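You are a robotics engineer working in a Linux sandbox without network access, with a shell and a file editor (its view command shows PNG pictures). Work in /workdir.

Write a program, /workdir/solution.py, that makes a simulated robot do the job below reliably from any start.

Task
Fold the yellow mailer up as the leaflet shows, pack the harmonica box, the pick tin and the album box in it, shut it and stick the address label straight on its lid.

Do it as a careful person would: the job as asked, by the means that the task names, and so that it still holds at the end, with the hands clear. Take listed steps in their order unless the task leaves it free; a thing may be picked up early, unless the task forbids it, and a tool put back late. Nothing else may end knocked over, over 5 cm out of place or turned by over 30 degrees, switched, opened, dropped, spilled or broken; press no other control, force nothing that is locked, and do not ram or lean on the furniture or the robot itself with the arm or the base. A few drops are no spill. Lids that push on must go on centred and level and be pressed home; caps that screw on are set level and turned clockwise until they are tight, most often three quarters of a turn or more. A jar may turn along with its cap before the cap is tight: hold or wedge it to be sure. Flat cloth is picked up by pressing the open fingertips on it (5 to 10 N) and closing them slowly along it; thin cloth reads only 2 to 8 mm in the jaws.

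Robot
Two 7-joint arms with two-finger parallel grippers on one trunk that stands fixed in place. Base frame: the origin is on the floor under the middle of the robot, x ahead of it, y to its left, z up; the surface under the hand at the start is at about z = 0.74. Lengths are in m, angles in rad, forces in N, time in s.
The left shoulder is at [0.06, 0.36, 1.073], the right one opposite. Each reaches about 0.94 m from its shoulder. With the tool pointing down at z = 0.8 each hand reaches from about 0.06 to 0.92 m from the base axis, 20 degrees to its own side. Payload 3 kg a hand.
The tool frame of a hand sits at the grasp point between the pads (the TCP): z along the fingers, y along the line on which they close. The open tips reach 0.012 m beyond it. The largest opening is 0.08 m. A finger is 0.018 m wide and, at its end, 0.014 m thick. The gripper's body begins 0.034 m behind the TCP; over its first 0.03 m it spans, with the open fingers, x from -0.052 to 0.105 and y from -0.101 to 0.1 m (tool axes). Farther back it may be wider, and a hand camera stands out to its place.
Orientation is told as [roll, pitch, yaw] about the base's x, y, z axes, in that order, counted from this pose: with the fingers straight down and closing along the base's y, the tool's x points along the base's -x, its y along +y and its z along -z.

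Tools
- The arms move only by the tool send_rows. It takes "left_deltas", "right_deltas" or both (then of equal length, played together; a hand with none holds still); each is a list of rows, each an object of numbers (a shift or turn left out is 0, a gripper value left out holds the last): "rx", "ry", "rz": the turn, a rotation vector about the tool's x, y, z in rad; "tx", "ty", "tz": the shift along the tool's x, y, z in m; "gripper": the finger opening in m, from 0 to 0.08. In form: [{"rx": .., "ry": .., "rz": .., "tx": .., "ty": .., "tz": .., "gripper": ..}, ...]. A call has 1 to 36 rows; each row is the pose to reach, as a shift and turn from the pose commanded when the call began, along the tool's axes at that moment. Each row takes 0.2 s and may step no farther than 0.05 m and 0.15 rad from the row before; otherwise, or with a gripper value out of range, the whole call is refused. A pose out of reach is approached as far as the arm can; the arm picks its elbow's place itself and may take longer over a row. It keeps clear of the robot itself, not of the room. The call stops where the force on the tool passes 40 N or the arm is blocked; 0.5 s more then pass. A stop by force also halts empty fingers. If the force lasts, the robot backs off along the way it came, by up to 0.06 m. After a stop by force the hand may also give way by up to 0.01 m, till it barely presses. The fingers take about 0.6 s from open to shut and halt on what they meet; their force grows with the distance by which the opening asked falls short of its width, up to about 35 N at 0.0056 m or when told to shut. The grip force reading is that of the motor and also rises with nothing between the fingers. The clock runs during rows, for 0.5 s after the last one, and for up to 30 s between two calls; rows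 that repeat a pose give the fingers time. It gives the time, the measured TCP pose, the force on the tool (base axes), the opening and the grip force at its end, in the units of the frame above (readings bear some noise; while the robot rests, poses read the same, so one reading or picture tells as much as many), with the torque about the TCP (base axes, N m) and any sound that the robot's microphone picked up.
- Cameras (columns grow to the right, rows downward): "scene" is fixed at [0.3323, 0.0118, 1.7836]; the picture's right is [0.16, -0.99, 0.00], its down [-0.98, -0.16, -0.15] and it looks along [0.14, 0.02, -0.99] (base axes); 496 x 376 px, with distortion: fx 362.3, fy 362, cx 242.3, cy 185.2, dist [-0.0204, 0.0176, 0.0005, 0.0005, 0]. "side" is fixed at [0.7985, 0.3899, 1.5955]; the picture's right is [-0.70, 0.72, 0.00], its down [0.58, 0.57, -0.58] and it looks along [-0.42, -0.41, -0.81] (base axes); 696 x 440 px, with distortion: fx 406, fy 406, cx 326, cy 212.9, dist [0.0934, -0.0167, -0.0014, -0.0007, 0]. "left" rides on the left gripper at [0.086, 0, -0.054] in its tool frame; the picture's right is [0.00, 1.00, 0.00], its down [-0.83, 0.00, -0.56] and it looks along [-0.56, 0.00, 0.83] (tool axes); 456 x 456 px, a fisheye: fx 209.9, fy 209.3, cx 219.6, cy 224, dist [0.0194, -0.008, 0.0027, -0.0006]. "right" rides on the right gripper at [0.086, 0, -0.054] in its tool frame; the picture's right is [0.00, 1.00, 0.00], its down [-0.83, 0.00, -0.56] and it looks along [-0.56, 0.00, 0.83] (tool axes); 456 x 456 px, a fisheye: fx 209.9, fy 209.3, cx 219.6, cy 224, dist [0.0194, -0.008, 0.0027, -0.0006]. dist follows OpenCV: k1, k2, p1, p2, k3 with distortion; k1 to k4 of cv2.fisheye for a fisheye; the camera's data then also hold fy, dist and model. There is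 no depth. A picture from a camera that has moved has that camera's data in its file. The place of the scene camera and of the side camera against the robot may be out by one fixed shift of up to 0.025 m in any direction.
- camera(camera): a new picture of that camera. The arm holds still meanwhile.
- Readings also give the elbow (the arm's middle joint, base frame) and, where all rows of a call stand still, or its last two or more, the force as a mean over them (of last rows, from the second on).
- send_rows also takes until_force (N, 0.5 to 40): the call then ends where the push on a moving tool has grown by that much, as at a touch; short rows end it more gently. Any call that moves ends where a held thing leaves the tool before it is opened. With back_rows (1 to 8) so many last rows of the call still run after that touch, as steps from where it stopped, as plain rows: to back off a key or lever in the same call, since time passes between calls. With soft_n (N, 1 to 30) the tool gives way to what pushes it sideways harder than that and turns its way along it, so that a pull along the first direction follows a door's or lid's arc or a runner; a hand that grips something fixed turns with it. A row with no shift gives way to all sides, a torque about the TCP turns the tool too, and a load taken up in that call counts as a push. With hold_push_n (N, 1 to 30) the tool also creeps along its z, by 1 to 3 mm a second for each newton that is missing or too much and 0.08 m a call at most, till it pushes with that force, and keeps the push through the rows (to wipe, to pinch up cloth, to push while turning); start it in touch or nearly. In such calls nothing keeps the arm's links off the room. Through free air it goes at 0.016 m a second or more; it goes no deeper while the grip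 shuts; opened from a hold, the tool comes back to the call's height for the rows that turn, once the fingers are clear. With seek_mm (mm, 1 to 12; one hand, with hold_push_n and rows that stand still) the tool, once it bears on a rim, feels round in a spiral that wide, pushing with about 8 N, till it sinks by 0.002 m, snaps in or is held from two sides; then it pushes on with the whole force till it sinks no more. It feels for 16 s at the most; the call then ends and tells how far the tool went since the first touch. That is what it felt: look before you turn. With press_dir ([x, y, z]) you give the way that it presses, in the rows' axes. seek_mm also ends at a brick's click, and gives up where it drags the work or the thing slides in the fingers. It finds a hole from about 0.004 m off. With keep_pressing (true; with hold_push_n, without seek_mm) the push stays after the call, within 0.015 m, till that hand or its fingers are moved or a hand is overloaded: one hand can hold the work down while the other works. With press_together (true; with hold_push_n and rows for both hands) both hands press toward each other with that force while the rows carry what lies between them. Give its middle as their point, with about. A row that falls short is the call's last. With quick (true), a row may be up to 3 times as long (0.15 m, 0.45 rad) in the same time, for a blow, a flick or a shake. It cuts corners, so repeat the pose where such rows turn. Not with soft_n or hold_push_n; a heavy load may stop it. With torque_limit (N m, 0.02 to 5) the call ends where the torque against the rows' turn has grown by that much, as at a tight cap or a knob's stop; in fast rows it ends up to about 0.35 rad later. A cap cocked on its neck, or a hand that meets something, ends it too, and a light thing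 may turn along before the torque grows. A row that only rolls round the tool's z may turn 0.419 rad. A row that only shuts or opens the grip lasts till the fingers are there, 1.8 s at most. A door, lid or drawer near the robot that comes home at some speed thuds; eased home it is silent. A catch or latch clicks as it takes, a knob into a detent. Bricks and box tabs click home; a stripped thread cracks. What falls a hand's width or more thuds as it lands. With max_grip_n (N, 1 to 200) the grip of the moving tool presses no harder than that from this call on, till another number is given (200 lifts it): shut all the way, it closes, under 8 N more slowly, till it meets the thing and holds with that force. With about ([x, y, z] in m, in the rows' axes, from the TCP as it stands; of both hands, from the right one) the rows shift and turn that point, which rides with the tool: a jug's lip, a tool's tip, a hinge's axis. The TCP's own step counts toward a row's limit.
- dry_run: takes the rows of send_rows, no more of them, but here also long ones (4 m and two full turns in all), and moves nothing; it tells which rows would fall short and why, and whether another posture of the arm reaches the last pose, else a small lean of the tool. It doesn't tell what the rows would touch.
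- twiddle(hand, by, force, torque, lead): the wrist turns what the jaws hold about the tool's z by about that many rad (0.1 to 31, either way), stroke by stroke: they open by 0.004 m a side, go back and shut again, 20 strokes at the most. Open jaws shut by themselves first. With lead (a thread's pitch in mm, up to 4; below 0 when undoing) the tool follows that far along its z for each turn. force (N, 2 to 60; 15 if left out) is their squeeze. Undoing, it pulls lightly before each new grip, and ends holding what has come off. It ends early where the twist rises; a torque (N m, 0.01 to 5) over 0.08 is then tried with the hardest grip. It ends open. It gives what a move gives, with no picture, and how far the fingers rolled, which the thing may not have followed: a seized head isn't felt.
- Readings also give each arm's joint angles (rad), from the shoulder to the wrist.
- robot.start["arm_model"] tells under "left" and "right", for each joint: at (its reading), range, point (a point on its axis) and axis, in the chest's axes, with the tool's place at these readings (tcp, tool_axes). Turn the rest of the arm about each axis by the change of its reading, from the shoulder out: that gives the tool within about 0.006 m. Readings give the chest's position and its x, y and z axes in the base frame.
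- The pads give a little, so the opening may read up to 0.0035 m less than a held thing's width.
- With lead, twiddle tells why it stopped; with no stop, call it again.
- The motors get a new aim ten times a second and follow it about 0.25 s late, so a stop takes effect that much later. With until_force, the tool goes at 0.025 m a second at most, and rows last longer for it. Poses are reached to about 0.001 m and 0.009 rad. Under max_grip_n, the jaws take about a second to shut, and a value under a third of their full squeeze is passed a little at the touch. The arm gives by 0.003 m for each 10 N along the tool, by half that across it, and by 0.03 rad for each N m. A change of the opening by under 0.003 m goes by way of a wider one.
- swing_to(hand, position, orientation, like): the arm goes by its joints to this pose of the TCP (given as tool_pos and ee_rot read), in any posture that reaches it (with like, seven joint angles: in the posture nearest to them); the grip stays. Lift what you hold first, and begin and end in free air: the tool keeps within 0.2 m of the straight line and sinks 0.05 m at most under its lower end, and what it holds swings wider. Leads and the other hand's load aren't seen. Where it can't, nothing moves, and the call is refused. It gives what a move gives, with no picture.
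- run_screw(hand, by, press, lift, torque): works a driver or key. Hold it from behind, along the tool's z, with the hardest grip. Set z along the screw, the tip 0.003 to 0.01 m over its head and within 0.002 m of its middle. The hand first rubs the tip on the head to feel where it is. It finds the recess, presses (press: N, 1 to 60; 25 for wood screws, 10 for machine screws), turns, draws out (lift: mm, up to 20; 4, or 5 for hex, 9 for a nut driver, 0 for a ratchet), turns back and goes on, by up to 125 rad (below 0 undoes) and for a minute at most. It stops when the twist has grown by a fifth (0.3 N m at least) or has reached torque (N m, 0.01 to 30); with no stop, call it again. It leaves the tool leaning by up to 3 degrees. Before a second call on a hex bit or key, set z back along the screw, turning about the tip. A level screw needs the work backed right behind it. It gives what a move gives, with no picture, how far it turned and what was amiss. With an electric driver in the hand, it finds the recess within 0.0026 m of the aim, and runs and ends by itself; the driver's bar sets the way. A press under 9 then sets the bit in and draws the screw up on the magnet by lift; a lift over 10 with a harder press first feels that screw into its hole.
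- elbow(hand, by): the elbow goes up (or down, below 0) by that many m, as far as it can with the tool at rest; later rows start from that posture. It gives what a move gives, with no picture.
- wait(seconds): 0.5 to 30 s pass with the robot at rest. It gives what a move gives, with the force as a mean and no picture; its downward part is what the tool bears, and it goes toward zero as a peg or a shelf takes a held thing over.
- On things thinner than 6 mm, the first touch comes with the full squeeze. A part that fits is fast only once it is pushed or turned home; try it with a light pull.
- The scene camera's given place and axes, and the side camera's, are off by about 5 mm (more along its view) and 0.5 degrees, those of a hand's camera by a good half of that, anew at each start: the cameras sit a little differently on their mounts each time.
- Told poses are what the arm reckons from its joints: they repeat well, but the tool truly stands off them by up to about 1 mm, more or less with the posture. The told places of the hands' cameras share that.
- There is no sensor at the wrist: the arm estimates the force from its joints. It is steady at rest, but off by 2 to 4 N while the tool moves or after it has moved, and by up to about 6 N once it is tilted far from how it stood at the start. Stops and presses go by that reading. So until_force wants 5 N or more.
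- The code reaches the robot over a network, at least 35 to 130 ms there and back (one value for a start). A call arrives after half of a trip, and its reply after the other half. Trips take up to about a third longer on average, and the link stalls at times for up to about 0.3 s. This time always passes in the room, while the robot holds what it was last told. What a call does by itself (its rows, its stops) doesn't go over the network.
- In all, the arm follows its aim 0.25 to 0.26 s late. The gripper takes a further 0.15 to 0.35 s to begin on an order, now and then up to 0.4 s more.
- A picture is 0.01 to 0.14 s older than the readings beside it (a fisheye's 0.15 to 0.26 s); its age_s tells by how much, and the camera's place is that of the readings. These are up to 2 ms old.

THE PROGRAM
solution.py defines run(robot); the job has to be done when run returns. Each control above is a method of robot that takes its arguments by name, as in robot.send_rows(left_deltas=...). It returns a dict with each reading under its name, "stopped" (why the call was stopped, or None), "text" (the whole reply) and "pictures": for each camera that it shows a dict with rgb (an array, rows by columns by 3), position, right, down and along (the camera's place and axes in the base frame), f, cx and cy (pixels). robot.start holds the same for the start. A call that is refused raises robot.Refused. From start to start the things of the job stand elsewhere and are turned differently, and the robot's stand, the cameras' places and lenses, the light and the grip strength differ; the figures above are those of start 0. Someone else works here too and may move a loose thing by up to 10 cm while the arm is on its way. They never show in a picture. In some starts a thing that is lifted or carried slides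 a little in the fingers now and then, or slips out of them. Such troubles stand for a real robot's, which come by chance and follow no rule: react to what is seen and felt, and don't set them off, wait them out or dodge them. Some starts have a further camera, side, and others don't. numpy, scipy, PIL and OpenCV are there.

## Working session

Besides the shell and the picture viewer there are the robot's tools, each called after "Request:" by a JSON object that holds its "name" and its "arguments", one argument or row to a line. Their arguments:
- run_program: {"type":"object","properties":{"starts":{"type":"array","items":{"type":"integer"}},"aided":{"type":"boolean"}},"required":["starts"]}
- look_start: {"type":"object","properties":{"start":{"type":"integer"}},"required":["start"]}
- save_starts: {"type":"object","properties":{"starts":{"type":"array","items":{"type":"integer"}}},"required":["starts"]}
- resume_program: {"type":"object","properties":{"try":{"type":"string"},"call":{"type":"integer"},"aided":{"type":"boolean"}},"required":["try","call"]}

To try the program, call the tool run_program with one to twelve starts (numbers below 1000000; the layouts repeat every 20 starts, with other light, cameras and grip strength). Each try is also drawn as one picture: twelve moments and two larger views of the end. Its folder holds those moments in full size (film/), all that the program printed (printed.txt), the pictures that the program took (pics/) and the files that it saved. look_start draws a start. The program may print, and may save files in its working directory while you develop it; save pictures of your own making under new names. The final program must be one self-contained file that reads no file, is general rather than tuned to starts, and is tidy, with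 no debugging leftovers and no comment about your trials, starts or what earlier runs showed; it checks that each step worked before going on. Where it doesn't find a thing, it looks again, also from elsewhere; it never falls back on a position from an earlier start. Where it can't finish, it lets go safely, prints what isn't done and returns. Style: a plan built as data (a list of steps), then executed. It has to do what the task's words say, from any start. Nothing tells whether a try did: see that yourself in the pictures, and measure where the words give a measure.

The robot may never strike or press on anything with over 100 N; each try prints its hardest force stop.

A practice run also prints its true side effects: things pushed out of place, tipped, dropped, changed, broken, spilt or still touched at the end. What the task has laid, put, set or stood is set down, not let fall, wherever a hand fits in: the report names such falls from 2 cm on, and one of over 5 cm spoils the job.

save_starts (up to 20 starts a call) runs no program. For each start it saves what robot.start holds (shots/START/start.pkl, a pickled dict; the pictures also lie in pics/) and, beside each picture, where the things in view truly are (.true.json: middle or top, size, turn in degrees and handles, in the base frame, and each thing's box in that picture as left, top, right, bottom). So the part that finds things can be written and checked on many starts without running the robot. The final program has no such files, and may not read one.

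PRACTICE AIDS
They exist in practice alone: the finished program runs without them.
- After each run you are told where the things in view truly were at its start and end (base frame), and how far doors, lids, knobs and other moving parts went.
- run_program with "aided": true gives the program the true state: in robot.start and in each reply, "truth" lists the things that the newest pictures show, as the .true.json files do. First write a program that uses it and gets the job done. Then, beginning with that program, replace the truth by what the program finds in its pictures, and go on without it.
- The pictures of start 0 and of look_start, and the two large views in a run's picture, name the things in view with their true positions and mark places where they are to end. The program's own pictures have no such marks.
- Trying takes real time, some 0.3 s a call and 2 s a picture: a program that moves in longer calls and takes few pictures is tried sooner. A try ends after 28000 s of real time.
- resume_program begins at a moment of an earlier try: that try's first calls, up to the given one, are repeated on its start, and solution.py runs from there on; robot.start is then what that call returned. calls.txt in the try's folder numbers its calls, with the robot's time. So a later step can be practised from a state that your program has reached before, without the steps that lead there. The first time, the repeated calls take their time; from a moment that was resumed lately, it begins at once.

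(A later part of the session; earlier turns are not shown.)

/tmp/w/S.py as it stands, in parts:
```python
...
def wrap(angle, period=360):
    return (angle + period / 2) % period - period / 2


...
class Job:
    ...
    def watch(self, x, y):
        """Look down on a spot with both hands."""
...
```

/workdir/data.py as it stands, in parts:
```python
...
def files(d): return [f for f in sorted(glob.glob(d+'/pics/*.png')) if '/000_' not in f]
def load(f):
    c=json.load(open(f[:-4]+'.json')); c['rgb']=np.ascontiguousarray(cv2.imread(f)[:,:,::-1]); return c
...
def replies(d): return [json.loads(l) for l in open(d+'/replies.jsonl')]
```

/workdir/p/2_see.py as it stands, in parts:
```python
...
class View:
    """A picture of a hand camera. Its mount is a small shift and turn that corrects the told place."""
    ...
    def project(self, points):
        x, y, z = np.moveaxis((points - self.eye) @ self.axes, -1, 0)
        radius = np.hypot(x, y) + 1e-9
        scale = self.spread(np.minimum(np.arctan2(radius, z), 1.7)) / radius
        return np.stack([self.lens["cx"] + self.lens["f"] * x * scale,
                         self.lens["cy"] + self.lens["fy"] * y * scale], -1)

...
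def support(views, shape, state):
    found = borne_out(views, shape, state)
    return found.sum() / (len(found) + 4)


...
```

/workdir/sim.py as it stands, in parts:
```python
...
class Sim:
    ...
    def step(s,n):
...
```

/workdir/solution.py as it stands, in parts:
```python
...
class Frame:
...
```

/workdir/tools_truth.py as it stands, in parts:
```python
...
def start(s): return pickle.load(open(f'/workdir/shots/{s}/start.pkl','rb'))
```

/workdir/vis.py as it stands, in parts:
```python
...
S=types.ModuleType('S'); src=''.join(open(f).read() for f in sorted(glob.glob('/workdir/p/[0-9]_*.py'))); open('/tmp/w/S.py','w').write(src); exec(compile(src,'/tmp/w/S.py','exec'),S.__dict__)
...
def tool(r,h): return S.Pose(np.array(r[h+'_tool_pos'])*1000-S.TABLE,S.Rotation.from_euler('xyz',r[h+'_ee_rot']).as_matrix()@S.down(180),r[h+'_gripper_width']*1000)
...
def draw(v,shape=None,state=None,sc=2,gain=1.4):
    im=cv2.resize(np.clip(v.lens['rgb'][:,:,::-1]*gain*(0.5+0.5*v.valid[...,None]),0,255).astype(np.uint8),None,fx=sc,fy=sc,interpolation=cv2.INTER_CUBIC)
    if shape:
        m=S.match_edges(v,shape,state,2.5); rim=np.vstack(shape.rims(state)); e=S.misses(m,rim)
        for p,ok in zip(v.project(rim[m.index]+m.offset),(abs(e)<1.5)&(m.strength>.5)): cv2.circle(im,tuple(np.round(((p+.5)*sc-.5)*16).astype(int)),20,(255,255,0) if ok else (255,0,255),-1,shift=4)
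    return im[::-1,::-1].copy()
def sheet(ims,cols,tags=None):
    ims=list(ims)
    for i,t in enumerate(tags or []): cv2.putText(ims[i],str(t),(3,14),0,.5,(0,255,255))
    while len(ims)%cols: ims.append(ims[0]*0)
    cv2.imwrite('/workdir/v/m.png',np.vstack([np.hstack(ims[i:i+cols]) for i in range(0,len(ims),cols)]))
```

```bash
cd /workdir && cat barm.py && sed -n 1,60p arm.py
```

```text
"batch arm model; rec() records the rows of a stage, scan() tests them at many box poses"
import numpy as np, arm
from scipy.spatial.transform import Rotation as Rot
from arm import LO,HI,MIR,DH,SG,OF,SPH
def frames(q):
    t=SG*q+OF; n=len(q); p=np.tile([60,-360,1073.],(n,1)); x,y,z=[np.tile(v,(n,1)) for v in np.eye(3)]; P=[];R=[]
    for (a,d,al),u in zip(DH+[(0,207,0)],[*t.T,np.full(n,.75*np.pi)]):
        p=p+x*a
        if al: y,z=al*z,-al*y
        p=p+z*d; c,s=np.cos(u)[:,None],np.sin(u)[:,None]; x,y=c*x+s*y,c*y-s*x; P.append(p); R.append(np.stack([x,y,z],-1))
    return np.stack(P,1),np.stack(R,1)
def ik(h,q,p,R,it=3):
    if h=='left': p,R=p@MIR,MIR@R@MIR
    for k in range(it+1):
        P,F=frames(q); e=np.c_[(p-P[:,7])/1000,np.cross(F[:,7],R,axis=1).sum(2)*.15]
        if k==it or np.abs(e).max()<2e-4: break
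        Z=F[:,:7,:,2]*SG[:,None]; J=np.concatenate([np.cross(Z,P[:,7:]-P[:,:7])/1000,Z*.3],2)
        dq=(J@np.linalg.solve(J.transpose(0,2,1)@J+1e-5*np.eye(6),e[...,None]))[...,0]
        q=q+dq*np.minimum(1,.4/(np.abs(dq).max(1,keepdims=True)+1e-9))
    return q,np.abs(e).max(1)*1000
S=np.array([(k,*s) for k,L in SPH.items() for s in L],float); SK=S[:,0].astype(int)
def spheres(h,q):
    P,F=frames(q); X=P[:,SK]+(F[:,SK]@S[:,1:4,None])[...,0]; return X if h=='right' else X@MIR
def gap(ql,qr):
    A,B=spheres('left',ql),spheres('right',qr)
    D=np.sqrt(np.maximum((A*A).sum(2)[:,:,None]+(B*B).sum(2)[:,None]-2*A@B.transpose(0,2,1),0))-S[:,4,None]-S[:,4]
    k=D.reshape(len(A),-1).argmin(1); return D.min((1,2)),(SK[k//len(S)]+1)*10+SK[k%len(S)]+1
def swivel(q,deg):
    "same tool pose, elbow turned outward by deg"
    q=np.array([q],float); P,F=frames(q); p,R=P[:,7],F[:,7]
    def ang(q):
        P,_=frames(q); a=P[0,5]-P[0,0]; a/=np.linalg.norm(a); e=P[0,3]-P[0,0]; o=np.cross(a,[0,0,1.]); o/=np.linalg.norm(o); return np.degrees(np.arctan2(e@o,e@np.cross(o,a)))
    for _ in range(400):
        d=deg-ang(q)
        if abs(d)<.5: break
        P,F=frames(q); Z=F[0,:7,:,2]*SG[:,None]; J=np.c_[np.cross(Z,P[0,7]-P[0,:7])/1000,Z]; n=np.linalg.svd(J.T)[2][-1]*.02
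        if (ang(q+n)-ang(q))*d<0: n=-n
        q=ik('right',q+n,p,R)[0]
    return q[0]
R0=np.diag([-1.,1,-1]); HANDS=('left','right')
Q0=arm.walk('right',np.array([0.082,-0.208,0.08,2.29,0.019,1.058,0.152]),np.array([450,-330,1012.]),R0)[0]
class Rec:
    "fake robot that only records poses"
    def __init__(s):
        s.cmd={h:arm.fk(h,Q0) for h in HANDS}; s.rows=[]; s.n=0; s.start=s.reply()
    def reply(s):
        d=dict(stopped=None,text='time_s',pictures={c:None for c in ('left','right','scene','side')},truth=[dict(name='yellow mailer',centre=[0,0,.7415],yaw=0,tilt=0)])
        for h in HANDS: d.update({h+'_tool_pos':list(s.cmd[h][0]/1000),h+'_ee_rot':list(Rot.from_matrix(s.cmd[h][1]@R0).as_euler('xyz')),h+'_ft_force':[0,0,0],h+'_gripper_width':.08,h+'_grip_force':0})
        return d
    def send_rows(s,left_deltas=None,right_deltas=None,**k):
        s.n+=1; D={h:r for h,r in (('left',left_deltas),('right',right_deltas)) if r}; c0=dict(s.cmd)
        for i in range(len(list(D.values())[0])):
            for h,r in D.items():
                r=r[i]; p,R=c0[h]; s.cmd[h]=(p+R@[r.get(a,0)*1000 for a in ('tx','ty','tz')],R@Rot.from_rotvec([r.get(a,0) for a in ('rx','ry','rz')]).as_matrix())
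            if not s.rows or any(np.abs(s.cmd[h][0]-s.rows[-1][1][h][0]).max()>8 or np.abs(s.cmd[h][1]-s.rows[-1][1][h][1]).max()>.03 for h in HANDS): s.rows.append((s.n,dict(s.cmd)))
        return s.reply()
    def camera(s,camera): s.n+=1; return s.reply()
    def wait(s,seconds): s.n+=1; return s.reply()
def scan(recs,sw=(0,)):
    "-> per (rec,swivel): gap, links, call, min q6, call, limit margin, joint, call, elbow |y|"
    L=[r.rows for r in recs for _ in sw]; q0=np.array([swivel(Q0,a) for a in sw]*len(recs)); q={h:q0 for h in HANDS}; n=len(L)
    O=np.zeros((n,9)); O[:,[0,3,5]]=999
    for i in range(max(map(len,L))):
        row=[r[min(i,len(r)-1)] for r in L]; c=np.array([r[0] for r in row])
        for h in HANDS:
            q[h],e=ik(h,q[h],np.array([r[1][h][0] for r in row]),np.array([r[1][h][1] for r in row])); sg=1 if h=='right' else -1
            k=q[h][:,5]<O[:,3]; O[k,3:5]=np.c_[q[h][:,5],c*sg][k]
            m=np.minimum(q[h]-LO,HI-q[h]); m[e>5]=-9; k=m.min(1)<O[:,5]; O[k,5:8]=np.c_[m.min(1),m.argmin(1)+1,c*sg][k]
            O[:,8]=np.maximum(O[:,8],-frames(q[h])[0][:,3,1])
        g,l=gap(q['left'],q['right']); k=g<O[:,0]; O[k,:3]=np.c_[g,l,c][k]
    return O.reshape(len(recs),len(sw),9)
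def show(O,tags):
    for t,o in zip(tags,O): print('%-18s'%str(t),' | '.join('gap%4d (%d)@%-3d q6 %5.2f@%-4d lim %5.2f j%d@%-4d e%d'%tuple(v) for v in o))
"Franka model (mm). Left arm is the mirror image of the right, with equal joint readings."
import numpy as np
from scipy.spatial.transform import Rotation as Rot
LO=np.array([-2.862,-1.728,-2.862,0.105,-2.862,-0.576,-3.648]); HI=np.array([2.862,1.728,2.862,3.037,2.862,3.124,2.077])
MIR=np.diag([1.,-1,1])
DH=[(0,0,0),(0,0,-1),(0,316,1),(82.5,0,1),(-82.5,384,-1),(0,0,1),(88,0,1)]
SG=np.array([1,1,1,-1,1,-1,1.]); OF=np.array([0,0,0,0,0,np.pi,np.pi/4])
def frames(q):
    t=SG*q+OF; p=np.array([60,-360,1073.]); R=np.eye(3); F=[]
    for (a,d,al),x in zip(DH,t):
        p=p+R[:,0]*a
        if al: R=R@np.array([[1,0,0],[0,0,-al],[0,al,0]])
        p=p+R[:,2]*d; c,s=np.cos(x),np.sin(x); R=R@np.array([[c,-s,0],[s,c,0],[0,0,1]]); F.append((p,R))
    c,s=np.cos(.75*np.pi),np.sin(.75*np.pi)
    F.append((p+R[:,2]*207,R@np.array([[c,-s,0],[s,c,0],[0,0,1]])))
    return F
def mirror(h,p,R): return (p,R) if h=='right' else (MIR@p,MIR@R@MIR)
def fk(h,q): return mirror(h,*frames(q)[-1])
REST=np.array([0.1,-0.2,0.1,2.35,0,1.0,-0.785])
def ik(h,q,p,R,it=30,pull=0.0):
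    p,R=mirror(h,p,R); q=np.array(q,float)
    for _ in range(it):
        F=frames(q); e=np.r_[(p-F[-1][0])/1000,Rot.from_matrix(R@F[-1][1].T).as_rotvec()*0.3]
        if np.abs(e).max()<2e-5 and _>0: break
        J=np.array([np.r_[np.cross(f[1][:,2],F[-1][0]-f[0])/1000,f[1][:,2]*0.3]*g for f,g in zip(F,SG)]).T
        w=np.ones(7)
        for k in range(2):
            Ji=w[:,None]*J.T@np.linalg.inv(J*w@J.T+1e-5*np.eye(6)); dq=Ji@e
            if _==0: dq+=(np.eye(7)-Ji@J)@(w*pull*(REST-q)*[1,1,1,1,1,1,0])
            bad=((q+dq>HI)|(q+dq<LO))
            if not bad.any(): break
            w[bad]=1e-3
        q=np.clip(q+dq*min(1,0.2/(np.abs(dq).max()+1e-9)),LO,HI)
    return q,np.abs(e).max()*1000
def line(a,b,r0,r1,n): return [(*(np.array(a)+(np.array(b)-np.array(a))*t),r0+(r1-r0)*t) for t in np.linspace(0,1,n)]
SPH={1:line((0,0,-60),(0,0,70),60,60,3)+line((0,-60,0),(0,-200,0),60,58,4),
 2:line((0,0,-110),(82,50,0),58,56,4),
 3:line((0,0,55),(-82,110,0),56,58,4),
 4:line((0,0,-260),(0,35,-195),56,50,3)+line((0,62,-165),(0,92,-70),36,30,5)+[(0,80,-25,45),(0,72,0,50)],
 5:line((0,0,-20),(0,0,12),48,46,2)+line((88,-30,0),(88,45,0),46,46,4)+[(45,15,8,48)],
 6:[(0,0,70,45),(0,0,90,45),(40,40,82,26),(55,55,82,22)],
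 7:line((0,-80,-84),(0,80,-84),24,24,9)+line((0,-82,-54),(0,82,-54),22,22,9)+line((0,0,-25),(0,0,0),24,14,3)+[(97,0,-70,23),(65,0,-82,9),(45,0,-88,9),(-38,0,-56,19),(-38,0,-74,19),(0,0,-100,33)]}
def spheres(h,q):
    F=frames(np.array(q)); P=[];r=[];L=[]
    for k,S in SPH.items():
        S=np.array(S,float); P.append(F[k][0]+S[:,:3]@F[k][1].T); r+=list(S[:,3]); L+=[k+1]*len(S)
    P=np.vstack(P); return (P if h=='right' else P@MIR),np.array(r),np.array(L)
def gap(ql,qr):
    A,a,la=spheres('left',ql); B,b,lb=spheres('right',qr)
    D=np.linalg.norm(A[:,None]-B,axis=2)-a[:,None]-b; i,j=np.unravel_index(D.argmin(),D.shape); return round(D[i,j]),int(la[i]),int(lb[j])
def walk(h,q,p,R,n=25,pull=0.0):
    p0,R0=fk(h,q); rv=Rot.from_matrix(R0.T@R).as_rotvec()
    for t in np.linspace(0,1,n+1)[1:]: q,e=ik(h,q,p0+(p-p0)*t,R0@Rot.from_rotvec(rv*t).as_matrix(),pull=pull)
    return q,e
```

```bash
cd /workdir && mkdir -p dev && cat > dev/tap.py <<'EOF'


# ================================================================ development hooks
import json, pickle, builtins, time, traceback, base64, zlib
USE_TRUTH, RESUME, STOP_AFTER, FIRST = False, None, None, None
_log = open('log.txt', 'w')
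np.set_printoptions(precision=1, suppress=True, linewidth=200)
def log(*a): builtins.print(*a, file=_log, flush=True)
def print(*a):
    log('  !!', Tap.n, *a)
    if str(a[0]).startswith(('Could', 'The mailer')): builtins.print(*a)
def short(n): return ''.join(w[0] for w in n.split()) if ' ' in n else n
NAMES = {'front wall': 'front', 'back wall': 'back', 'lid': 'lid', 'tuck flap': 'flap'}
for _s in HANDS:
    NAMES.update({f'{_s} outer wall': f'{_s} outer', f'{_s} wall top': f'{_s} top', f'{_s} inner wall': f'{_s} inner',
                  f'{_s} front ear': f'{_s} front ear', f'{_s} back ear': f'{_s} back ear', f'{_s} lid wing': f'{_s} wing'})
class Tap:
    n, T, pics = 0, {}, 0
    def __init__(s, robot): s.r, s.start, s.Refused = robot, robot.start, robot.Refused; Tap.T.update({t['name']: t for t in robot.start.get('truth', [])})
    def __getattr__(s, name):
        def call(**k):
            fr = [f for f in traceback.extract_stack()[:-1] if f.name not in ('play', 'move', 'travel', 'grip', 'pinch_card', 'wait', 'swing', '<listcomp>')][-1]
            Tap.n += 1
            r = getattr(s.r, name)(**k)
            Tap.T.update({t['name']: t for t in r.get('truth', [])})
            d = {a: v for a, v in r.items() if a not in ('pictures', 'text', 'arm_model')}
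            heard = re.search(r'heard: (.*)', r['text'])
            d.update(n=Tap.n, call=name, at=f'{fr.name}:{fr.lineno}', heard=heard and heard[1], shown=list(r.get('pictures') or ()))
            open('replies.jsonl', 'a').write(json.dumps(d, default=str) + '\n')
            F = [np.linalg.norm(r.get(h + '_ft_force', 0)) for h in HANDS]
            far = [l[:150] for l in r['text'].split('\n') if 'out of reach' in l]
            if r['stopped'] or heard or max(F) > 30 or far:
                log('   ', Tap.n, d['at'], 'F %d %d' % tuple(F), (r['stopped'] or '')[:110], heard[1] if heard else '', far[:1] or '')
            return r
        return call
def true_mailer():
    m = Tap.T.get('yellow mailer')
    if m:
        return dict(x=m['centre'][0] * 1000, y=m['centre'][1] * 1000, yaw=m['yaw'],
                    **{v: Tap.T['yellow mailer ' + k]['now'] for k, v in NAMES.items() if 'yellow mailer ' + k in Tap.T})
_look, _shown = Job.look, {}
def look(job, hoped):
    before, place, t0, n0 = job.mailer, job.carried_to, time.process_time(), Tap.n
    rec = dict(before=before, hoped=hoped, soft=sorted(job.soft), mounts={h: list(m) for h, m in job.mounts.items()}, n0=n0, place=place and (place.x, place.y, place.yaw))
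    if USE_TRUTH:
        search = job.search
        job.search = lambda spot, find: find(job.watch(*spot[:2]))
    try:
        _look(job, hoped); found = job.mailer
    except Setback:
        found = None
        if not USE_TRUTH: raise
    finally:
        job.__dict__.pop('search', None)
        t = true_mailer(); rec.update(true=t, n=Tap.n, found=job.mailer)
        open('looks.jsonl', 'a').write(json.dumps(rec, default=float) + '\n')
    s = t or found
    text = ' '.join('%s=%d' % (short(k), round(v)) for k, v in s.items() if abs(v - _shown.get(k, 0)) > 2.5); _shown.update({k: v for k, v in s.items() if abs(v - _shown.get(k, 0)) > 2.5})
    err = 'LOST' if not found else 'sup %.2f ' % support(job.views, MAILER, found) + (' '.join('%s%+.0f' % (short(k), wrap(found.get(k, 0) - v)) for k, v in t.items() if abs(wrap(found.get(k, 0) - v)) > (1.5 if k in ('x', 'y', 'yaw') else 4)) if t else '')
    log('  look', Tap.n, text, '|', err)
    if USE_TRUTH:
        job.mailer, job.carried_to = t, None; job.soft.update(hoped)
Job.look = look
_carry_out, _init, _run = carry_out, Job.__init__, run
def pack_state(job):
    d = {k: v for k, v in job.__dict__.items() if k not in ('arms', 'views')}
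    d['stations'] = {k: (f.x, f.y, f.yaw) for k, f in job.stations.items()}
    return zlib.compress(pickle.dumps(d))
def carry_out(job, step):
    log('==', Tap.n, step.name, 't=%d' % job.arms.reading['time_s'])
    if not job.carried_to: open('state_%d_%s.pkl' % (Tap.n, step.name.replace(' ', '_')), 'wb').write(pack_state(job))
    _carry_out(job, step)
    if step.act is survey:
        log('  stations', {k: (int(f.x), int(f.y), f.yaw) for k, f in job.stations.items()}, 'label', [round(job.label[k]) for k in ('x', 'y', 'yaw')])
    if STOP_AFTER and step.name.startswith(STOP_AFTER): raise SystemError
def init(job, robot):
    _init(job, robot)
    if RESUME:
        job.__dict__.update(pickle.loads(zlib.decompress(base64.b64decode(RESUME))))
        job.stations = {k: Frame(*v) for k, v in job.stations.items()}
        job.look({})
Job.__init__ = init
def run(robot):
    if FIRST: del PLAN[:[s.name.replace(' ', '_') for s in PLAN].index(FIRST)]
    try: _run(Tap(robot))
    except SystemError: pass
    except Exception: log(traceback.format_exc()); builtins.print('CRASH')
    log('end', Tap.n, 'cpu %d' % time.process_time())
EOF
cat > mk.sh <<'EOF'
#!/bin/bash
# mk.sh 'python settings' [state file to resume from]
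cd /workdir; cat p/[0-9]_*.py dev/tap.py > solution.py
if [ -n "$2" ]; then f=$(ls $2); b=$(basename "$f" .pkl); echo "RESUME='$(base64 -w0 "$f")'; FIRST=\"$(echo $b | cut -d_ -f3-)\"" >> solution.py; echo $f; fi
echo "$1" >> solution.py; python3 -m py_compile solution.py
EOF
chmod +x mk.sh; ./mk.sh 'USE_TRUTH=True'; python3 - <<'EOF'
import json
r=[json.loads(l) for l in open('/workdir/runs/030_start19/replies.jsonl')]
for t in r[0]['truth']: print({k:v for k,v in t.items() if k!='box'})
EOF
```

```text
{'name': 'yellow mailer', 'centre': [0.48, -0.084, 0.742], 'size': [0.176, 0.113, 0.003], 'yaw': 9.0, 'tilt': 0, 'foot_top_z': [0.74, 0.743]}
{'name': 'harmonica box', 'centre': [0.302, -0.297, 0.75], 'size': [0.106, 0.032, 0.02], 'yaw': 80.0, 'tilt': 0, 'foot_top_z': [0.74, 0.76]}
{'name': 'yellow mailer inside', 'top': [0.479, -0.08, 0.743], 'size': [0.132, 0.086], 'yaw': 9.0}
{'name': 'pick tin', 'centre': [0.48, -0.298, 0.748], 'size': [0.058, 0.044, 0.016], 'yaw': -98.0, 'tilt': 0, 'foot_top_z': [0.74, 0.756]}
{'name': 'album box', 'centre': [0.603, -0.323, 0.748], 'size': [0.085, 0.04, 0.016], 'yaw': -30.0, 'tilt': 0, 'foot_top_z': [0.74, 0.756]}
{'name': 'address label', 'centre': [0.527, 0.345, 0.815], 'size': [0.062, 0.088, 0.0], 'yaw': -90.0, 'tilt': 0, 'foot_top_z': [0.814, 0.816]}
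{'name': 'yellow mailer lid', 'centre': [0.45, 0.096, 0.742], 'moves': 'turns', 'axis': [0.99, 0.16, 0.0], 'pivot': [0.459, 0.042, 0.742], 'now': -0.0, 'shut_open': [90.0, 0.0]}
{'name': 'yellow mailer back wall', 'centre': [0.465, 0.007, 0.742], 'moves': 'turns', 'axis': [0.99, 0.16, 0.0], 'pivot': [0.471, -0.028, 0.742], 'now': -0.0, 'shut_open': [90.0, 0.0]}
{'name': 'yellow mailer right lid wing', 'centre': [0.553, 0.113, 0.742], 'handles': [[0.578, 0.128, 0.742]], 'moves': 'turns', 'axis': [0.16, -0.99, 0.0], 'pivot': [0.527, 0.107, 0.742], 'now': -0.0, 'shut_open': [90.0, 0.0]}
{'name': 'yellow mailer right back ear', 'centre': [0.574, 0.023, 0.742], 'handles': [[0.594, 0.023, 0.742]], 'moves': 'turns', 'axis': [0.16, -0.99, 0.0], 'pivot': [0.549, 0.021, 0.742], 'now': -0.0, 'shut_open': [90.0, 0.0]}
{'name': 'yellow mailer tuck flap', 'centre': [0.436, 0.182, 0.741], 'handles': [[0.433, 0.206, 0.741]], 'moves': 'turns', 'axis': [0.99, 0.16, 0.0], 'pivot': [0.442, 0.15, 0.741], 'now': 0.0, 'shut_open': [90.0, 0.0]}
{'name': 'yellow mailer left lid wing', 'centre': [0.349, 0.079, 0.742], 'handles': [[0.32, 0.085, 0.742]], 'moves': 'turns', 'axis': [-0.16, 0.99, 0.0], 'pivot': [0.375, 0.082, 0.742], 'now': -0.0, 'shut_open': [90.0, 0.0]}
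{'name': 'yellow mailer left back ear', 'centre': [0.357, -0.012, 0.742], 'handles': [[0.338, -0.019, 0.742]], 'moves': 'turns', 'axis': [-0.16, 0.99, 0.0], 'pivot': [0.381, -0.006, 0.742], 'now': -0.0, 'shut_open': [90.0, 0.0]}
{'name': 'yellow mailer right outer wall', 'centre': [0.602, -0.064, 0.742], 'moves': 'turns', 'axis': [0.16, -0.99, 0.0], 'pivot': [0.567, -0.07, 0.742], 'now': 0.0, 'shut_open': [90.0, 0.0]}
{'name': 'yellow mailer right wall top', 'centre': [0.641, -0.057, 0.742], 'moves': 'turns', 'axis': [0.16, -0.99, 0.0], 'pivot': [0.637, -0.058, 0.742], 'now': -0.0, 'shut_open': [90.0, 0.0]}
{'name': 'yellow mailer left outer wall', 'centre': [0.358, -0.104, 0.742], 'moves': 'turns', 'axis': [-0.16, 0.99, 0.0], 'pivot': [0.393, -0.098, 0.742], 'now': 0.0, 'shut_open': [90.0, 0.0]}
```

Request:
{"name": "run_program", "arguments": {
  "starts": [0,3,19],
  "aided": true
}}

```text
start 0: the program ran to its end; ended at 469 s after 227 calls; force stops 5, the hardest at 46 N; side effects: none; picture: runs/031_start0/film.png
truly, at the start (base frame, m): yellow mailer middle [0.486, 0.079, 0.742], turned 138.0 degrees; harmonica box middle [0.305, -0.247, 0.75], turned 3.0 degrees; yellow mailer inside top [0.483, 0.076, 0.743], turned 138.0 degrees; pick tin middle [0.629, -0.18, 0.748], turned 91.0 degrees; album box middle [0.439, -0.325, 0.748], turned 93.0 degrees; address label middle [0.527, 0.345, 0.815], turned -90.0 degrees; yellow mailer right front ear middle [0.465, 0.22, 0.742], turned to -0.0 degrees (shut 90.0, open 0.0); yellow mailer front wall middle [0.548, 0.147, 0.742], turned to -0.0 degrees (shut 90.0, open 0.0); yellow mailer right outer wall middle [0.394, 0.162, 0.742], turned to 0.0 degrees (shut 90.0, open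 0.0); label feeder middle [0.566, 0.345, 0.777], turned -90.0 degrees; yellow mailer right wall top middle [0.365, 0.188, 0.742], turned to -0.0 degrees (shut 90.0, open 0.0); yellow mailer right inner wall middle [0.337, 0.214, 0.742], turned to -0.0 degrees (shut 90.0, open 0.0); yellow mailer right back ear middle [0.344, 0.086, 0.742], turned to -0.0 degrees (shut 90.0, open 0.0); yellow mailer left front ear middle [0.628, 0.072, 0.742], turned to -0.0 degrees (shut 90.0, open 0.0); yellow mailer back wall middle [0.424, 0.011, 0.742], turned to -0.0 degrees (shut 90.0, open 0.0); yellow mailer left outer wall middle [0.578, -0.004, 0.742], turned to 0.0 degrees (shut 90.0, open 0.0)
truly, at the end (base frame, m): yellow mailer middle [0.464, -0.216, 0.742], turned -179.0 degrees; harmonica box middle [0.676, -0.335, 0.75], turned 0.0 degrees; yellow mailer inside top [0.464, -0.22, 0.743], turned -179.0 degrees; pick tin middle [0.808, -0.32, 0.748], turned 119.0 degrees; album box middle [0.748, -0.268, 0.748], turned 90.0 degrees; address label middle [0.527, 0.345, 0.815], turned -90.0 degrees; yellow mailer tuck flap middle [0.466, -0.313, 0.95], turned to 0.3 degrees (shut 90.0, open 0.0); yellow mailer right lid wing middle [0.362, -0.299, 0.865], turned to 0.3 degrees (shut 90.0, open 0.0); yellow mailer lid middle [0.466, -0.297, 0.865], turned to 0.5 degrees (shut 90.0, open 0.0); yellow mailer left lid wing middle [0.569, -0.294, 0.865], turned to 0.9 degrees (shut 90.0, open 0.0); yellow mailer front wall middle [0.463, -0.147, 0.774], turned to 69.7 degrees (shut 90.0, open 0.0); yellow mailer right front ear middle [0.353, -0.155, 0.775], turned to 12.6 degrees (shut 90.0, open 0.0); yellow mailer back wall middle [0.465, -0.28, 0.776], turned to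 78.6 degrees (shut 90.0, open 0.0); yellow mailer right back ear middle [0.355, -0.282, 0.775], turned to -0.8 degrees (shut 90.0, open 0.0); yellow mailer left front ear middle [0.573, -0.145, 0.773], turned to -1.2 degrees (shut 90.0, open 0.0); yellow mailer left back ear middle [0.575, -0.277, 0.775], turned to -0.8 degrees (shut 90.0, open 0.0)
truly, parts that move: yellow mailer right front ear turns from 90 (shut) to 0 (open) degrees: -0 at the start, -0 to 63 on the way, 12.6 at the end; yellow mailer front wall turns from 90 (shut) to 0 (open) degrees: -0 at the start, -0 to 123 on the way, 69.7 at the end; yellow mailer right outer wall turns from 90 (shut) to 0 (open) degrees: 0 at the start, -1.3 to 4.6 on the way, 0 at the end; yellow mailer right wall top turns from 90 (shut) to 0 (open) degrees: -0 at the start, -0.5 to 2 on the way, -0.5 at the end; yellow mailer right inner wall turns from 90 (shut) to 0 (open) degrees: -0 at the start, -0 to 1.7 on the way, 0.5 at the end; yellow mailer right back ear turns from 90 (shut) to 0 (open) degrees: -0 at the start, -7.2 to 0.6 on the way, -0.8 at the end; yellow mailer left front ear turns from 90 (shut) to 0 (open) degrees: -0 at the start, -1.4 to 0.1 on the way, -1.2 at the end; yellow mailer back wall turns from 90 (shut) to 0 (open) degrees: -0 at the start, -0.4 to 139.7 on the way, 78.6 at the end
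Could not square the front wall: it did not work in 4 tries

start 3: the program ran to its end; ended at 535 s after 217 calls; force stops 0; side effects: none; picture: runs/031_start3/film.png
truly, at the start (base frame, m): yellow mailer middle [0.516, -0.026, 0.742], turned -126.0 degrees; harmonica box middle [0.535, -0.255, 0.75], turned -48.0 degrees; yellow mailer inside top [0.519, -0.028, 0.743], turned -126.0 degrees; pick tin middle [0.701, -0.116, 0.751], turned -154.0 degrees; album box middle [0.653, -0.228, 0.751], turned 143.0 degrees; address label middle [0.692, 0.309, 0.815], turned -102.0 degrees; yellow mailer right inner wall middle [0.399, -0.189, 0.741], turned to 0.0 degrees (shut 90.0, open 0.0); yellow mailer right wall top middle [0.421, -0.158, 0.741], turned to -0.0 degrees (shut 90.0, open 0.0); yellow mailer right back ear middle [0.525, -0.168, 0.741], turned to 0.0 degrees (shut 90.0, open 0.0); yellow mailer left front ear middle [0.506, 0.116, 0.741], turned to -0.0 degrees (shut 90.0, open 0.0); yellow mailer right outer wall middle [0.444, -0.127, 0.741], turned to -0.0 degrees (shut 90.0, open 0.0); yellow mailer left inner wall middle [0.633, 0.137, 0.741], turned to -0.0 degrees (shut 90.0, open 0.0); yellow mailer left wall top middle [0.611, 0.106, 0.741], turned to -0.0 degrees (shut 90.0, open 0.0); yellow mailer left outer wall middle [0.588, 0.075, 0.742], turned to -0.0 degrees (shut 90.0, open 0.0); yellow mailer right lid wing middle [0.604, -0.216, 0.741], turned to 0.0 degrees (shut 90.0, open 0.0); label feeder middle [0.731, 0.301, 0.777], turned -102.0 degrees
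truly, at the end (base frame, m): yellow mailer middle [0.502, -0.028, 0.741], turned -80.0 degrees; harmonica box middle [0.74, -0.288, 0.75], turned 180.0 degrees; yellow mailer inside top [0.506, -0.028, 0.743], turned -80.0 degrees; pick tin middle [0.358, -0.283, 0.748], turned 180.0 degrees; album box middle [0.8, -0.224, 0.748], turned 46.0 degrees; address label middle [0.692, 0.309, 0.815], turned -102.0 degrees; yellow mailer left lid wing middle [0.593, 0.093, 0.855], turned to 0.1 degrees (shut 90.0, open 0.0); yellow mailer tuck flap middle [0.648, -0.002, 0.933], turned to -0.0 degrees (shut 90.0, open 0.0); yellow mailer right lid wing middle [0.629, -0.111, 0.855], turned to 0.1 degrees (shut 90.0, open 0.0); yellow mailer lid middle [0.612, -0.009, 0.855], turned to 0.3 degrees (shut 90.0, open 0.0); yellow mailer left back ear middle [0.535, 0.066, 0.783], turned to 84.0 degrees (shut 90.0, open 0.0); yellow mailer right front ear middle [0.487, -0.116, 0.775], turned to 92.4 degrees (shut 90.0, open 0.0); yellow mailer right back ear middle [0.566, -0.106, 0.783], turned to 84.7 degrees (shut 90.0, open 0.0); yellow mailer left front ear middle [0.458, 0.049, 0.775], turned to 93.2 degrees (shut 90.0, open 0.0); yellow mailer left inner wall middle [0.467, 0.17, 0.742], turned to -0.0 degrees (shut 90.0, open 0.0); yellow mailer left wall top middle [0.474, 0.132, 0.742], turned to -0.0 degrees (shut 90.0, open 0.0)
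truly, parts that move: yellow mailer right inner wall turns from 90 (shut) to 0 (open) degrees: 0 at the start, 0 to 0.9 on the way, 0.5 at the end; yellow mailer right wall top turns from 90 (shut) to 0 (open) degrees: -0 at the start, -0.7 to 0.1 on the way, -0.5 at the end; yellow mailer right back ear turns from 90 (shut) to 0 (open) degrees: 0 at the start, -8.9 to 146 on the way, 84.7 at the end; yellow mailer left front ear turns from 90 (shut) to 0 (open) degrees: -0 at the start, -54.1 to 159.9 on the way, 93.2 at the end; yellow mailer right outer wall turns from 90 (shut) to 0 (open) degrees: -0 at the start, -0.2 to 1 on the way, 0.3 at the end; yellow mailer left inner wall turns from 90 (shut) to 0 (open) degrees: -0 at the start, -0 to -0 on the way, -0 at the end; yellow mailer left wall top turns from 90 (shut) to 0 (open) degrees: -0 at the start, -0 to -0 on the way, -0 at the end; yellow mailer left outer wall turns from 90 (shut) to 0 (open) degrees: -0 at the start, -0 to 0.9 on the way, 0.1 at the end
Could not roll the left side wall: it did not work in 4 tries

start 19: the program ran to its end; ended at 93 s after 53 calls; force stops 0; side effects: none; picture: runs/031_start19/film.png
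truly, at the start (base frame, m): yellow mailer middle [0.48, -0.084, 0.742], turned 9.0 degrees; harmonica box middle [0.302, -0.297, 0.75], turned 80.0 degrees; yellow mailer inside top [0.479, -0.08, 0.743], turned 9.0 degrees; pick tin middle [0.48, -0.298, 0.748], turned -98.0 degrees; album box middle [0.603, -0.323, 0.748], turned -30.0 degrees; address label middle [0.527, 0.345, 0.815], turned -90.0 degrees; yellow mailer lid middle [0.45, 0.096, 0.742], turned to -0.0 degrees (shut 90.0, open 0.0); yellow mailer back wall middle [0.465, 0.007, 0.742], turned to -0.0 degrees (shut 90.0, open 0.0); yellow mailer right lid wing middle [0.553, 0.113, 0.742], turned to -0.0 degrees (shut 90.0, open 0.0); yellow mailer right back ear middle [0.574, 0.023, 0.742], turned to -0.0 degrees (shut 90.0, open 0.0); yellow mailer tuck flap middle [0.436, 0.182, 0.741], turned to 0.0 degrees (shut 90.0, open 0.0); yellow mailer left lid wing middle [0.349, 0.079, 0.742], turned to -0.0 degrees (shut 90.0, open 0.0); yellow mailer left back ear middle [0.357, -0.012, 0.742], turned to -0.0 degrees (shut 90.0, open 0.0); yellow mailer right outer wall middle [0.602, -0.064, 0.742], turned to 0.0 degrees (shut 90.0, open 0.0); yellow mailer right wall top middle [0.641, -0.057, 0.742], turned to -0.0 degrees (shut 90.0, open 0.0); yellow mailer left outer wall middle [0.358, -0.104, 0.742], turned to 0.0 degrees (shut 90.0, open 0.0)
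truly, at the end (base frame, m): yellow mailer middle [0.48, -0.084, 0.742], turned 9.0 degrees; harmonica box middle [0.302, -0.297, 0.75], turned 80.0 degrees; yellow mailer inside top [0.479, -0.08, 0.743], turned 9.0 degrees; pick tin middle [0.48, -0.298, 0.748], turned -98.0 degrees; album box middle [0.603, -0.323, 0.748], turned -30.0 degrees; address label middle [0.527, 0.345, 0.815], turned -90.0 degrees; yellow mailer lid middle [0.45, 0.096, 0.742], turned to -0.0 degrees (shut 90.0, open 0.0); yellow mailer tuck flap middle [0.436, 0.182, 0.741], turned to 0.0 degrees (shut 90.0, open 0.0); yellow mailer left front ear middle [0.386, -0.191, 0.742], turned to -0.0 degrees (shut 90.0, open 0.0); yellow mailer left lid wing middle [0.349, 0.079, 0.742], turned to -0.0 degrees (shut 90.0, open 0.0); yellow mailer front wall middle [0.495, -0.174, 0.742], turned to -0.0 degrees (shut 90.0, open 0.0); yellow mailer back wall middle [0.465, 0.007, 0.742], turned to -0.0 degrees (shut 90.0, open 0.0); yellow mailer right lid wing middle [0.553, 0.113, 0.742], turned to -0.0 degrees (shut 90.0, open 0.0); yellow mailer left outer wall middle [0.358, -0.104, 0.742], turned to 0.0 degrees (shut 90.0, open 0.0); yellow mailer left back ear middle [0.357, -0.012, 0.742], turned to -0.0 degrees (shut 90.0, open 0.0); yellow mailer left wall top middle [0.319, -0.11, 0.742], turned to -0.0 degrees (shut 90.0, open 0.0)
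truly, parts that move: yellow mailer lid turns from 90 (shut) to 0 (open) degrees: -0 at the start, -0 to -0 on the way, -0 at the end; yellow mailer back wall turns from 90 (shut) to 0 (open) degrees: -0 at the start, -0 to -0 on the way, -0 at the end; yellow mailer right lid wing turns from 90 (shut) to 0 (open) degrees: -0 at the start, -0 to -0 on the way, -0 at the end; yellow mailer right back ear turns from 90 (shut) to 0 (open) degrees: -0 at the start, -0 to -0 on the way, -0 at the end; yellow mailer tuck flap turns from 90 (shut) to 0 (open) degrees: 0 at the start, 0 to 0 on the way, 0 at the end; yellow mailer left lid wing turns from 90 (shut) to 0 (open) degrees: -0 at the start, -0 to -0 on the way, -0 at the end; yellow mailer left back ear turns from 90 (shut) to 0 (open) degrees: -0 at the start, -0 to -0 on the way, -0 at the end; yellow mailer right outer wall turns from 90 (shut) to 0 (open) degrees: 0 at the start, 0 to 0 on the way, 0 at the end
Could not make room: it did not work in 4 tries
```

```bash
cd /workdir; for s in 0 3 19; do echo "--- $s"; cut -c1-230 runs/031_start$s/log.txt; done
```

```text
--- 0
== 1 find the things t=1
  look 25 x=486 y=79 yaw=138 | sup 0.98 
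  stations {'walls': (460, -24, 180), 'sides': (484, -88, -90), 'lid': (472, -40, 180)} label [527, 346, -89]
== 25 make room t=41
  look 66  | sup 0.98 
== 66 slide the blank into place t=118
    68 slide_blank:850 F 0 2 stopped in row 6 (right hand): the force on the tool passed its limit at 40 N (the readings are from after the  
  !! 68 slide the blank into place: stopped in row 6 (right hand): the force on the tool passed its limit at 40 N (the readings are from after the stop); the commanded pose is now the measured one
  look 78  | sup 0.97 
    81 slide_blank:852 F 1 0 stopped in row 17 (right hand): the force on the tool passed its limit at 40 N (the readings are from after th  
  !! 81 slide the blank into place: stopped in row 17 (right hand): the force on the tool passed its limit at 40 N (the readings are from after the stop); the commanded pose is now the measured one
  look 91 x=497 y=-31 yaw=145 rfe=31 | sup 0.93 rfe-31
  look 101 x=460 y=-24 yaw=180 | sup 0.97 
== 101 raise the front wall t=179
    109 raise_front_wall:882 F 1 0 stopped in row 21 (left hand): the force on the tool passed its limit at 44 N (the readings are from after the  
  !! 109 raise the front wall: stopped in row 21 (left hand): the force on the tool passed its limit at 44 N (the readings are from after the stop); the commanded pose is now the measured one
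  look 119 y=-85 front=51 | sup 0.97 
    127 raise_front_wall:882 F 1 1 stopped in row 20 (left hand): the force on the tool passed its limit at 46 N (the readings are from after the  
  !! 127 raise the front wall: stopped in row 20 (left hand): the force on the tool passed its limit at 46 N (the readings are from after the stop); the commanded pose is now the measured one
  look 137 x=463 y=-145 front=55 | sup 0.96 
    145 raise_front_wall:882 F 0 1 stopped in row 21 (left hand): the force on the tool passed its limit at 42 N (the readings are from after the  
  !! 145 raise the front wall: stopped in row 21 (left hand): the force on the tool passed its limit at 42 N (the readings are from after the stop); the commanded pose is now the measured one
  look 155 y=-204 rfe=27 | sup 0.97 
== 155 break the back wall's crease t=297
  look 173 y=-224 front=70 back=29 rfe=13 | sup 0.94 rfe+15
== 173 raise the back wall t=346
  look 187 y=-216 yaw=-179 back=79 lbe=-7 | sup 0.95 lbe+4
== 187 square the front wall t=387
    188 hold_side_chain:921 F 1 3   ['right hand out of reach, approached as far as the arm can: row 14 (row 14: joint 2, 4 at its end (1 is at the shoulder); short by 0.037 m and 0.0 rad)']
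  !! 188 square the front wall: a pose was out of reach
  look 197 lbe=-1 | sup 0.96 
    198 hold_side_chain:921 F 1 2   ['right hand out of reach, approached as far as the arm can: row 14 (row 14: joint 2, 4 at its end (1 is at the shoulder); short by 0.037 m and 0.0 rad)']
  !! 198 square the front wall: a pose was out of reach
  look 207  | sup 0.96 
    208 hold_side_chain:921 F 1 1   ['right hand out of reach, approached as far as the arm can: row 14 (row 14: joint 2, 4 at its end (1 is at the shoulder); short by 0.037 m and 0.0 rad)']
  !! 208 square the front wall: a pose was out of reach
  look 217  | sup 0.95 
    218 hold_side_chain:921 F 0 3   ['right hand out of reach, approached as far as the arm can: row 14 (row 14: joint 2, 4 at its end (1 is at the shoulder); short by 0.037 m and 0.0 rad)']
  !! 218 square the front wall: a pose was out of reach
  look 227  | sup 0.96 
  !! 227 Could not square the front wall: it did not work in 4 tries
  !! 227 Not done: square the front wall; turn the mailer to face the robot; fold in the left ears; fold in the right ears; roll the left side wall; roll the right side wall; fold in the left wing; fold in the right wing; crease t
end 227 cpu 25
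--- 3
== 1 find the things t=1
  look 25 x=516 y=-26 yaw=-126 | sup 0.93 
  stations {'walls': (476, 0, 180), 'sides': (500, -28, -80), 'lid': (468, -40, 180)} label [693, 310, -101]
== 25 make room t=41
  look 66  | sup 0.97 
== 66 slide the blank into place t=123
  look 76 x=476 y=0 yaw=-180 | sup 0.97 
== 76 raise the front wall t=146
  look 92 yaw=180 front=74 | sup 0.98 
== 92 break the back wall's crease t=188
  look 110 front=67 back=30 | sup 0.96 
== 110 raise the back wall t=236
  look 124 yaw=-179 back=79 | sup 0.95 
== 124 square the front wall t=281
  look 138 front=92 lfe=-26 rfe=-26 | sup 0.93 
== 138 turn the mailer to face the robot t=325
  look 151 x=501 y=-29 yaw=-80 back=74 | sup 0.97 
== 151 fold in the left ears t=356
  look 172 back=66 lfe=93 lbe=84 | sup 0.95 lfe-98
== 172 fold in the right ears t=420
  look 193 rfe=92 rbe=85 | sup 0.91 rfe-94
== 193 roll the left side wall t=484
    194 take_flap:1032 F 0 1   ['right hand out of reach, approached as far as the arm can: row 14 (row 14: the arm is stretched; short by 0.004 m and 0.035 rad)']
  !! 194 roll the left side wall: a pose was out of reach
  look 199  | sup 0.88 lt-66 li+75
    200 take_flap:1032 F 1 0   ['right hand out of reach, approached as far as the arm can: row 14 (row 14: the arm is stretched; short by 0.004 m and 0.035 rad)']
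  !! 200 roll the left side wall: a pose was out of reach
  look 205  | sup 0.88 lt-66 li+75
    206 take_flap:1032 F 2 0   ['right hand out of reach, approached as far as the arm can: row 14 (row 14: the arm is stretched; short by 0.004 m and 0.035 rad)']
  !! 206 roll the left side wall: a pose was out of reach
  look 211  | sup 0.87 lt-65 li+75
    212 take_flap:1032 F 1 0   ['right hand out of reach, approached as far as the arm can: row 14 (row 14: the arm is stretched; short by 0.004 m and 0.035 rad)']
  !! 212 roll the left side wall: a pose was out of reach
  look 217  | sup 0.88 lt-65 li+75
  !! 217 Could not roll the left side wall: it did not work in 4 tries
  !! 217 Not done: roll the left side wall; roll the right side wall; fold in the left wing; fold in the right wing; crease the lid and its flap; pack the pick tin; pack the album box; pack the harmonica box; turn the mailer for s
end 217 cpu 27
--- 19
== 1 find the things t=1
  look 25 x=480 y=-84 yaw=9 | sup 0.97 
  stations {'walls': (460, -24, 180), 'sides': (480, -88, -90), 'lid': (468, -40, 180)} label [527, 345, -90]
== 25 make room t=41
    27 pick_up:1207 F 0 1   ['left hand out of reach, approached as far as the arm can: row 14 (row 14: the arm would meet the other arm; short by 0.006 m and 0.035 rad)']
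  !! 27 make room: a pose was out of reach
  look 32  | sup 0.97 
    34 pick_up:1207 F 1 0   ['left hand out of reach, approached as far as the arm can: row 14 (row 14: the arm would meet the other arm; short by 0.006 m and 0.035 rad)']
  !! 34 make room: a pose was out of reach
  look 39  | sup 0.97 
    41 pick_up:1207 F 1 0   ['left hand out of reach, approached as far as the arm can: row 14 (row 14: the arm would meet the other arm; short by 0.006 m and 0.035 rad)']
  !! 41 make room: a pose was out of reach
  look 46  | sup 0.97 
    48 pick_up:1207 F 1 0   ['left hand out of reach, approached as far as the arm can: row 14 (row 14: the arm would meet the other arm; short by 0.006 m and 0.035 rad)']
  !! 48 make room: a pose was out of reach
  look 53  | sup 0.97 
  !! 53 Could not make room: it did not work in 4 tries
  !! 53 Not done: make room; slide the blank into place; raise the front wall; break the back wall's crease; raise the back wall; square the front wall; turn the mailer to face the robot; fold in the left ears; fold in the right e
end 53 cpu 9
```

```bash
cd /workdir && ls -la --time-style=full-iso runs/031_start*/log.txt runs/031_start*/solution.py runs/031_start*/film.png| awk '{print $7,$9}'; ls runs/031_start3/pics | head -30; ls runs/031_start3/pics | wc -l; cat >> vis.py <<'EOF'
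def looks(d):
    "recorded looks of a run with their views"
    R={r['n']:r for r in data.replies(d)}; F=data.files(d); k=0; last=None; P={}
    for n,r in R.items():
        if 'left_tool_pos' in r: last=r
        for h in r['shown']: P[n]=(h,F[k],last); k+=1
    L=[json.loads(l) for l in open(d+'/looks.jsonl')]
    for l in L: l['views']=(lambda l=l:[S.View(P[n][0],data.load(P[n][1]),tool(P[n][2],P[n][0]),np.array(l['mounts'][P[n][0]])) for n in P if l['n0']<n<=l['n'] and P[n][0] in S.HANDS])
    return {l['n']:l for l in L}
def crop(v,p,half=70,sc=4,shape=None,state=None):
    im=draw(v,shape,state,sc)[::-1,::-1]; c=(v.project(np.array(p,float))*sc).astype(int); im=cv2.copyMakeBorder(im,*[half*sc]*4,0)
    return im[c[1]:c[1]+2*half*sc,c[0]:c[0]+2*half*sc][::-1,::-1].copy()
EOF
python3 - <<'EOF'
from vis import *
L=looks('runs/031_start3'); print(list(L))
ims=[]
for n in (151,193):
    l=L[n]; t=l['true']
    for v in l['views'](): ims.append(crop(v,(t['x']+40,t['y'],80),110,3,S.MAILER,t))
sheet(ims,2)
EOF
```

```text
00:00:00.000000000 runs/031_start0/film.png
19:41:31.877221702 runs/031_start0/log.txt
19:28:59.769470561 runs/031_start0/solution.py
00:00:00.000000000 runs/031_start19/film.png
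19:31:01.089250030 runs/031_start19/log.txt
19:28:58.660350519 runs/031_start19/solution.py
00:00:00.000000000 runs/031_start3/film.png
19:45:34.849210791 runs/031_start3/log.txt
19:28:57.773549076 runs/031_start3/solution.py
000_left.json
000_left.png
000_right.json
000_right.png
000_scene.json
000_scene.png
000_side.json
000_side.png
007_left.json
007_left.png
008_right.json
008_right.png
012_left.json
012_left.png
014_left.json
014_left.png
020_right.json
020_right.png
022_right.json
022_right.png
030_left.json
030_left.png
031_right.json
031_right.png
037_right.json
037_right.png
053_right.json
053_right.png
068_right.json
068_right.png
82
[25, 66, 76, 92, 110, 124, 138, 151, 172, 193, 199, 205, 211, 217]
```

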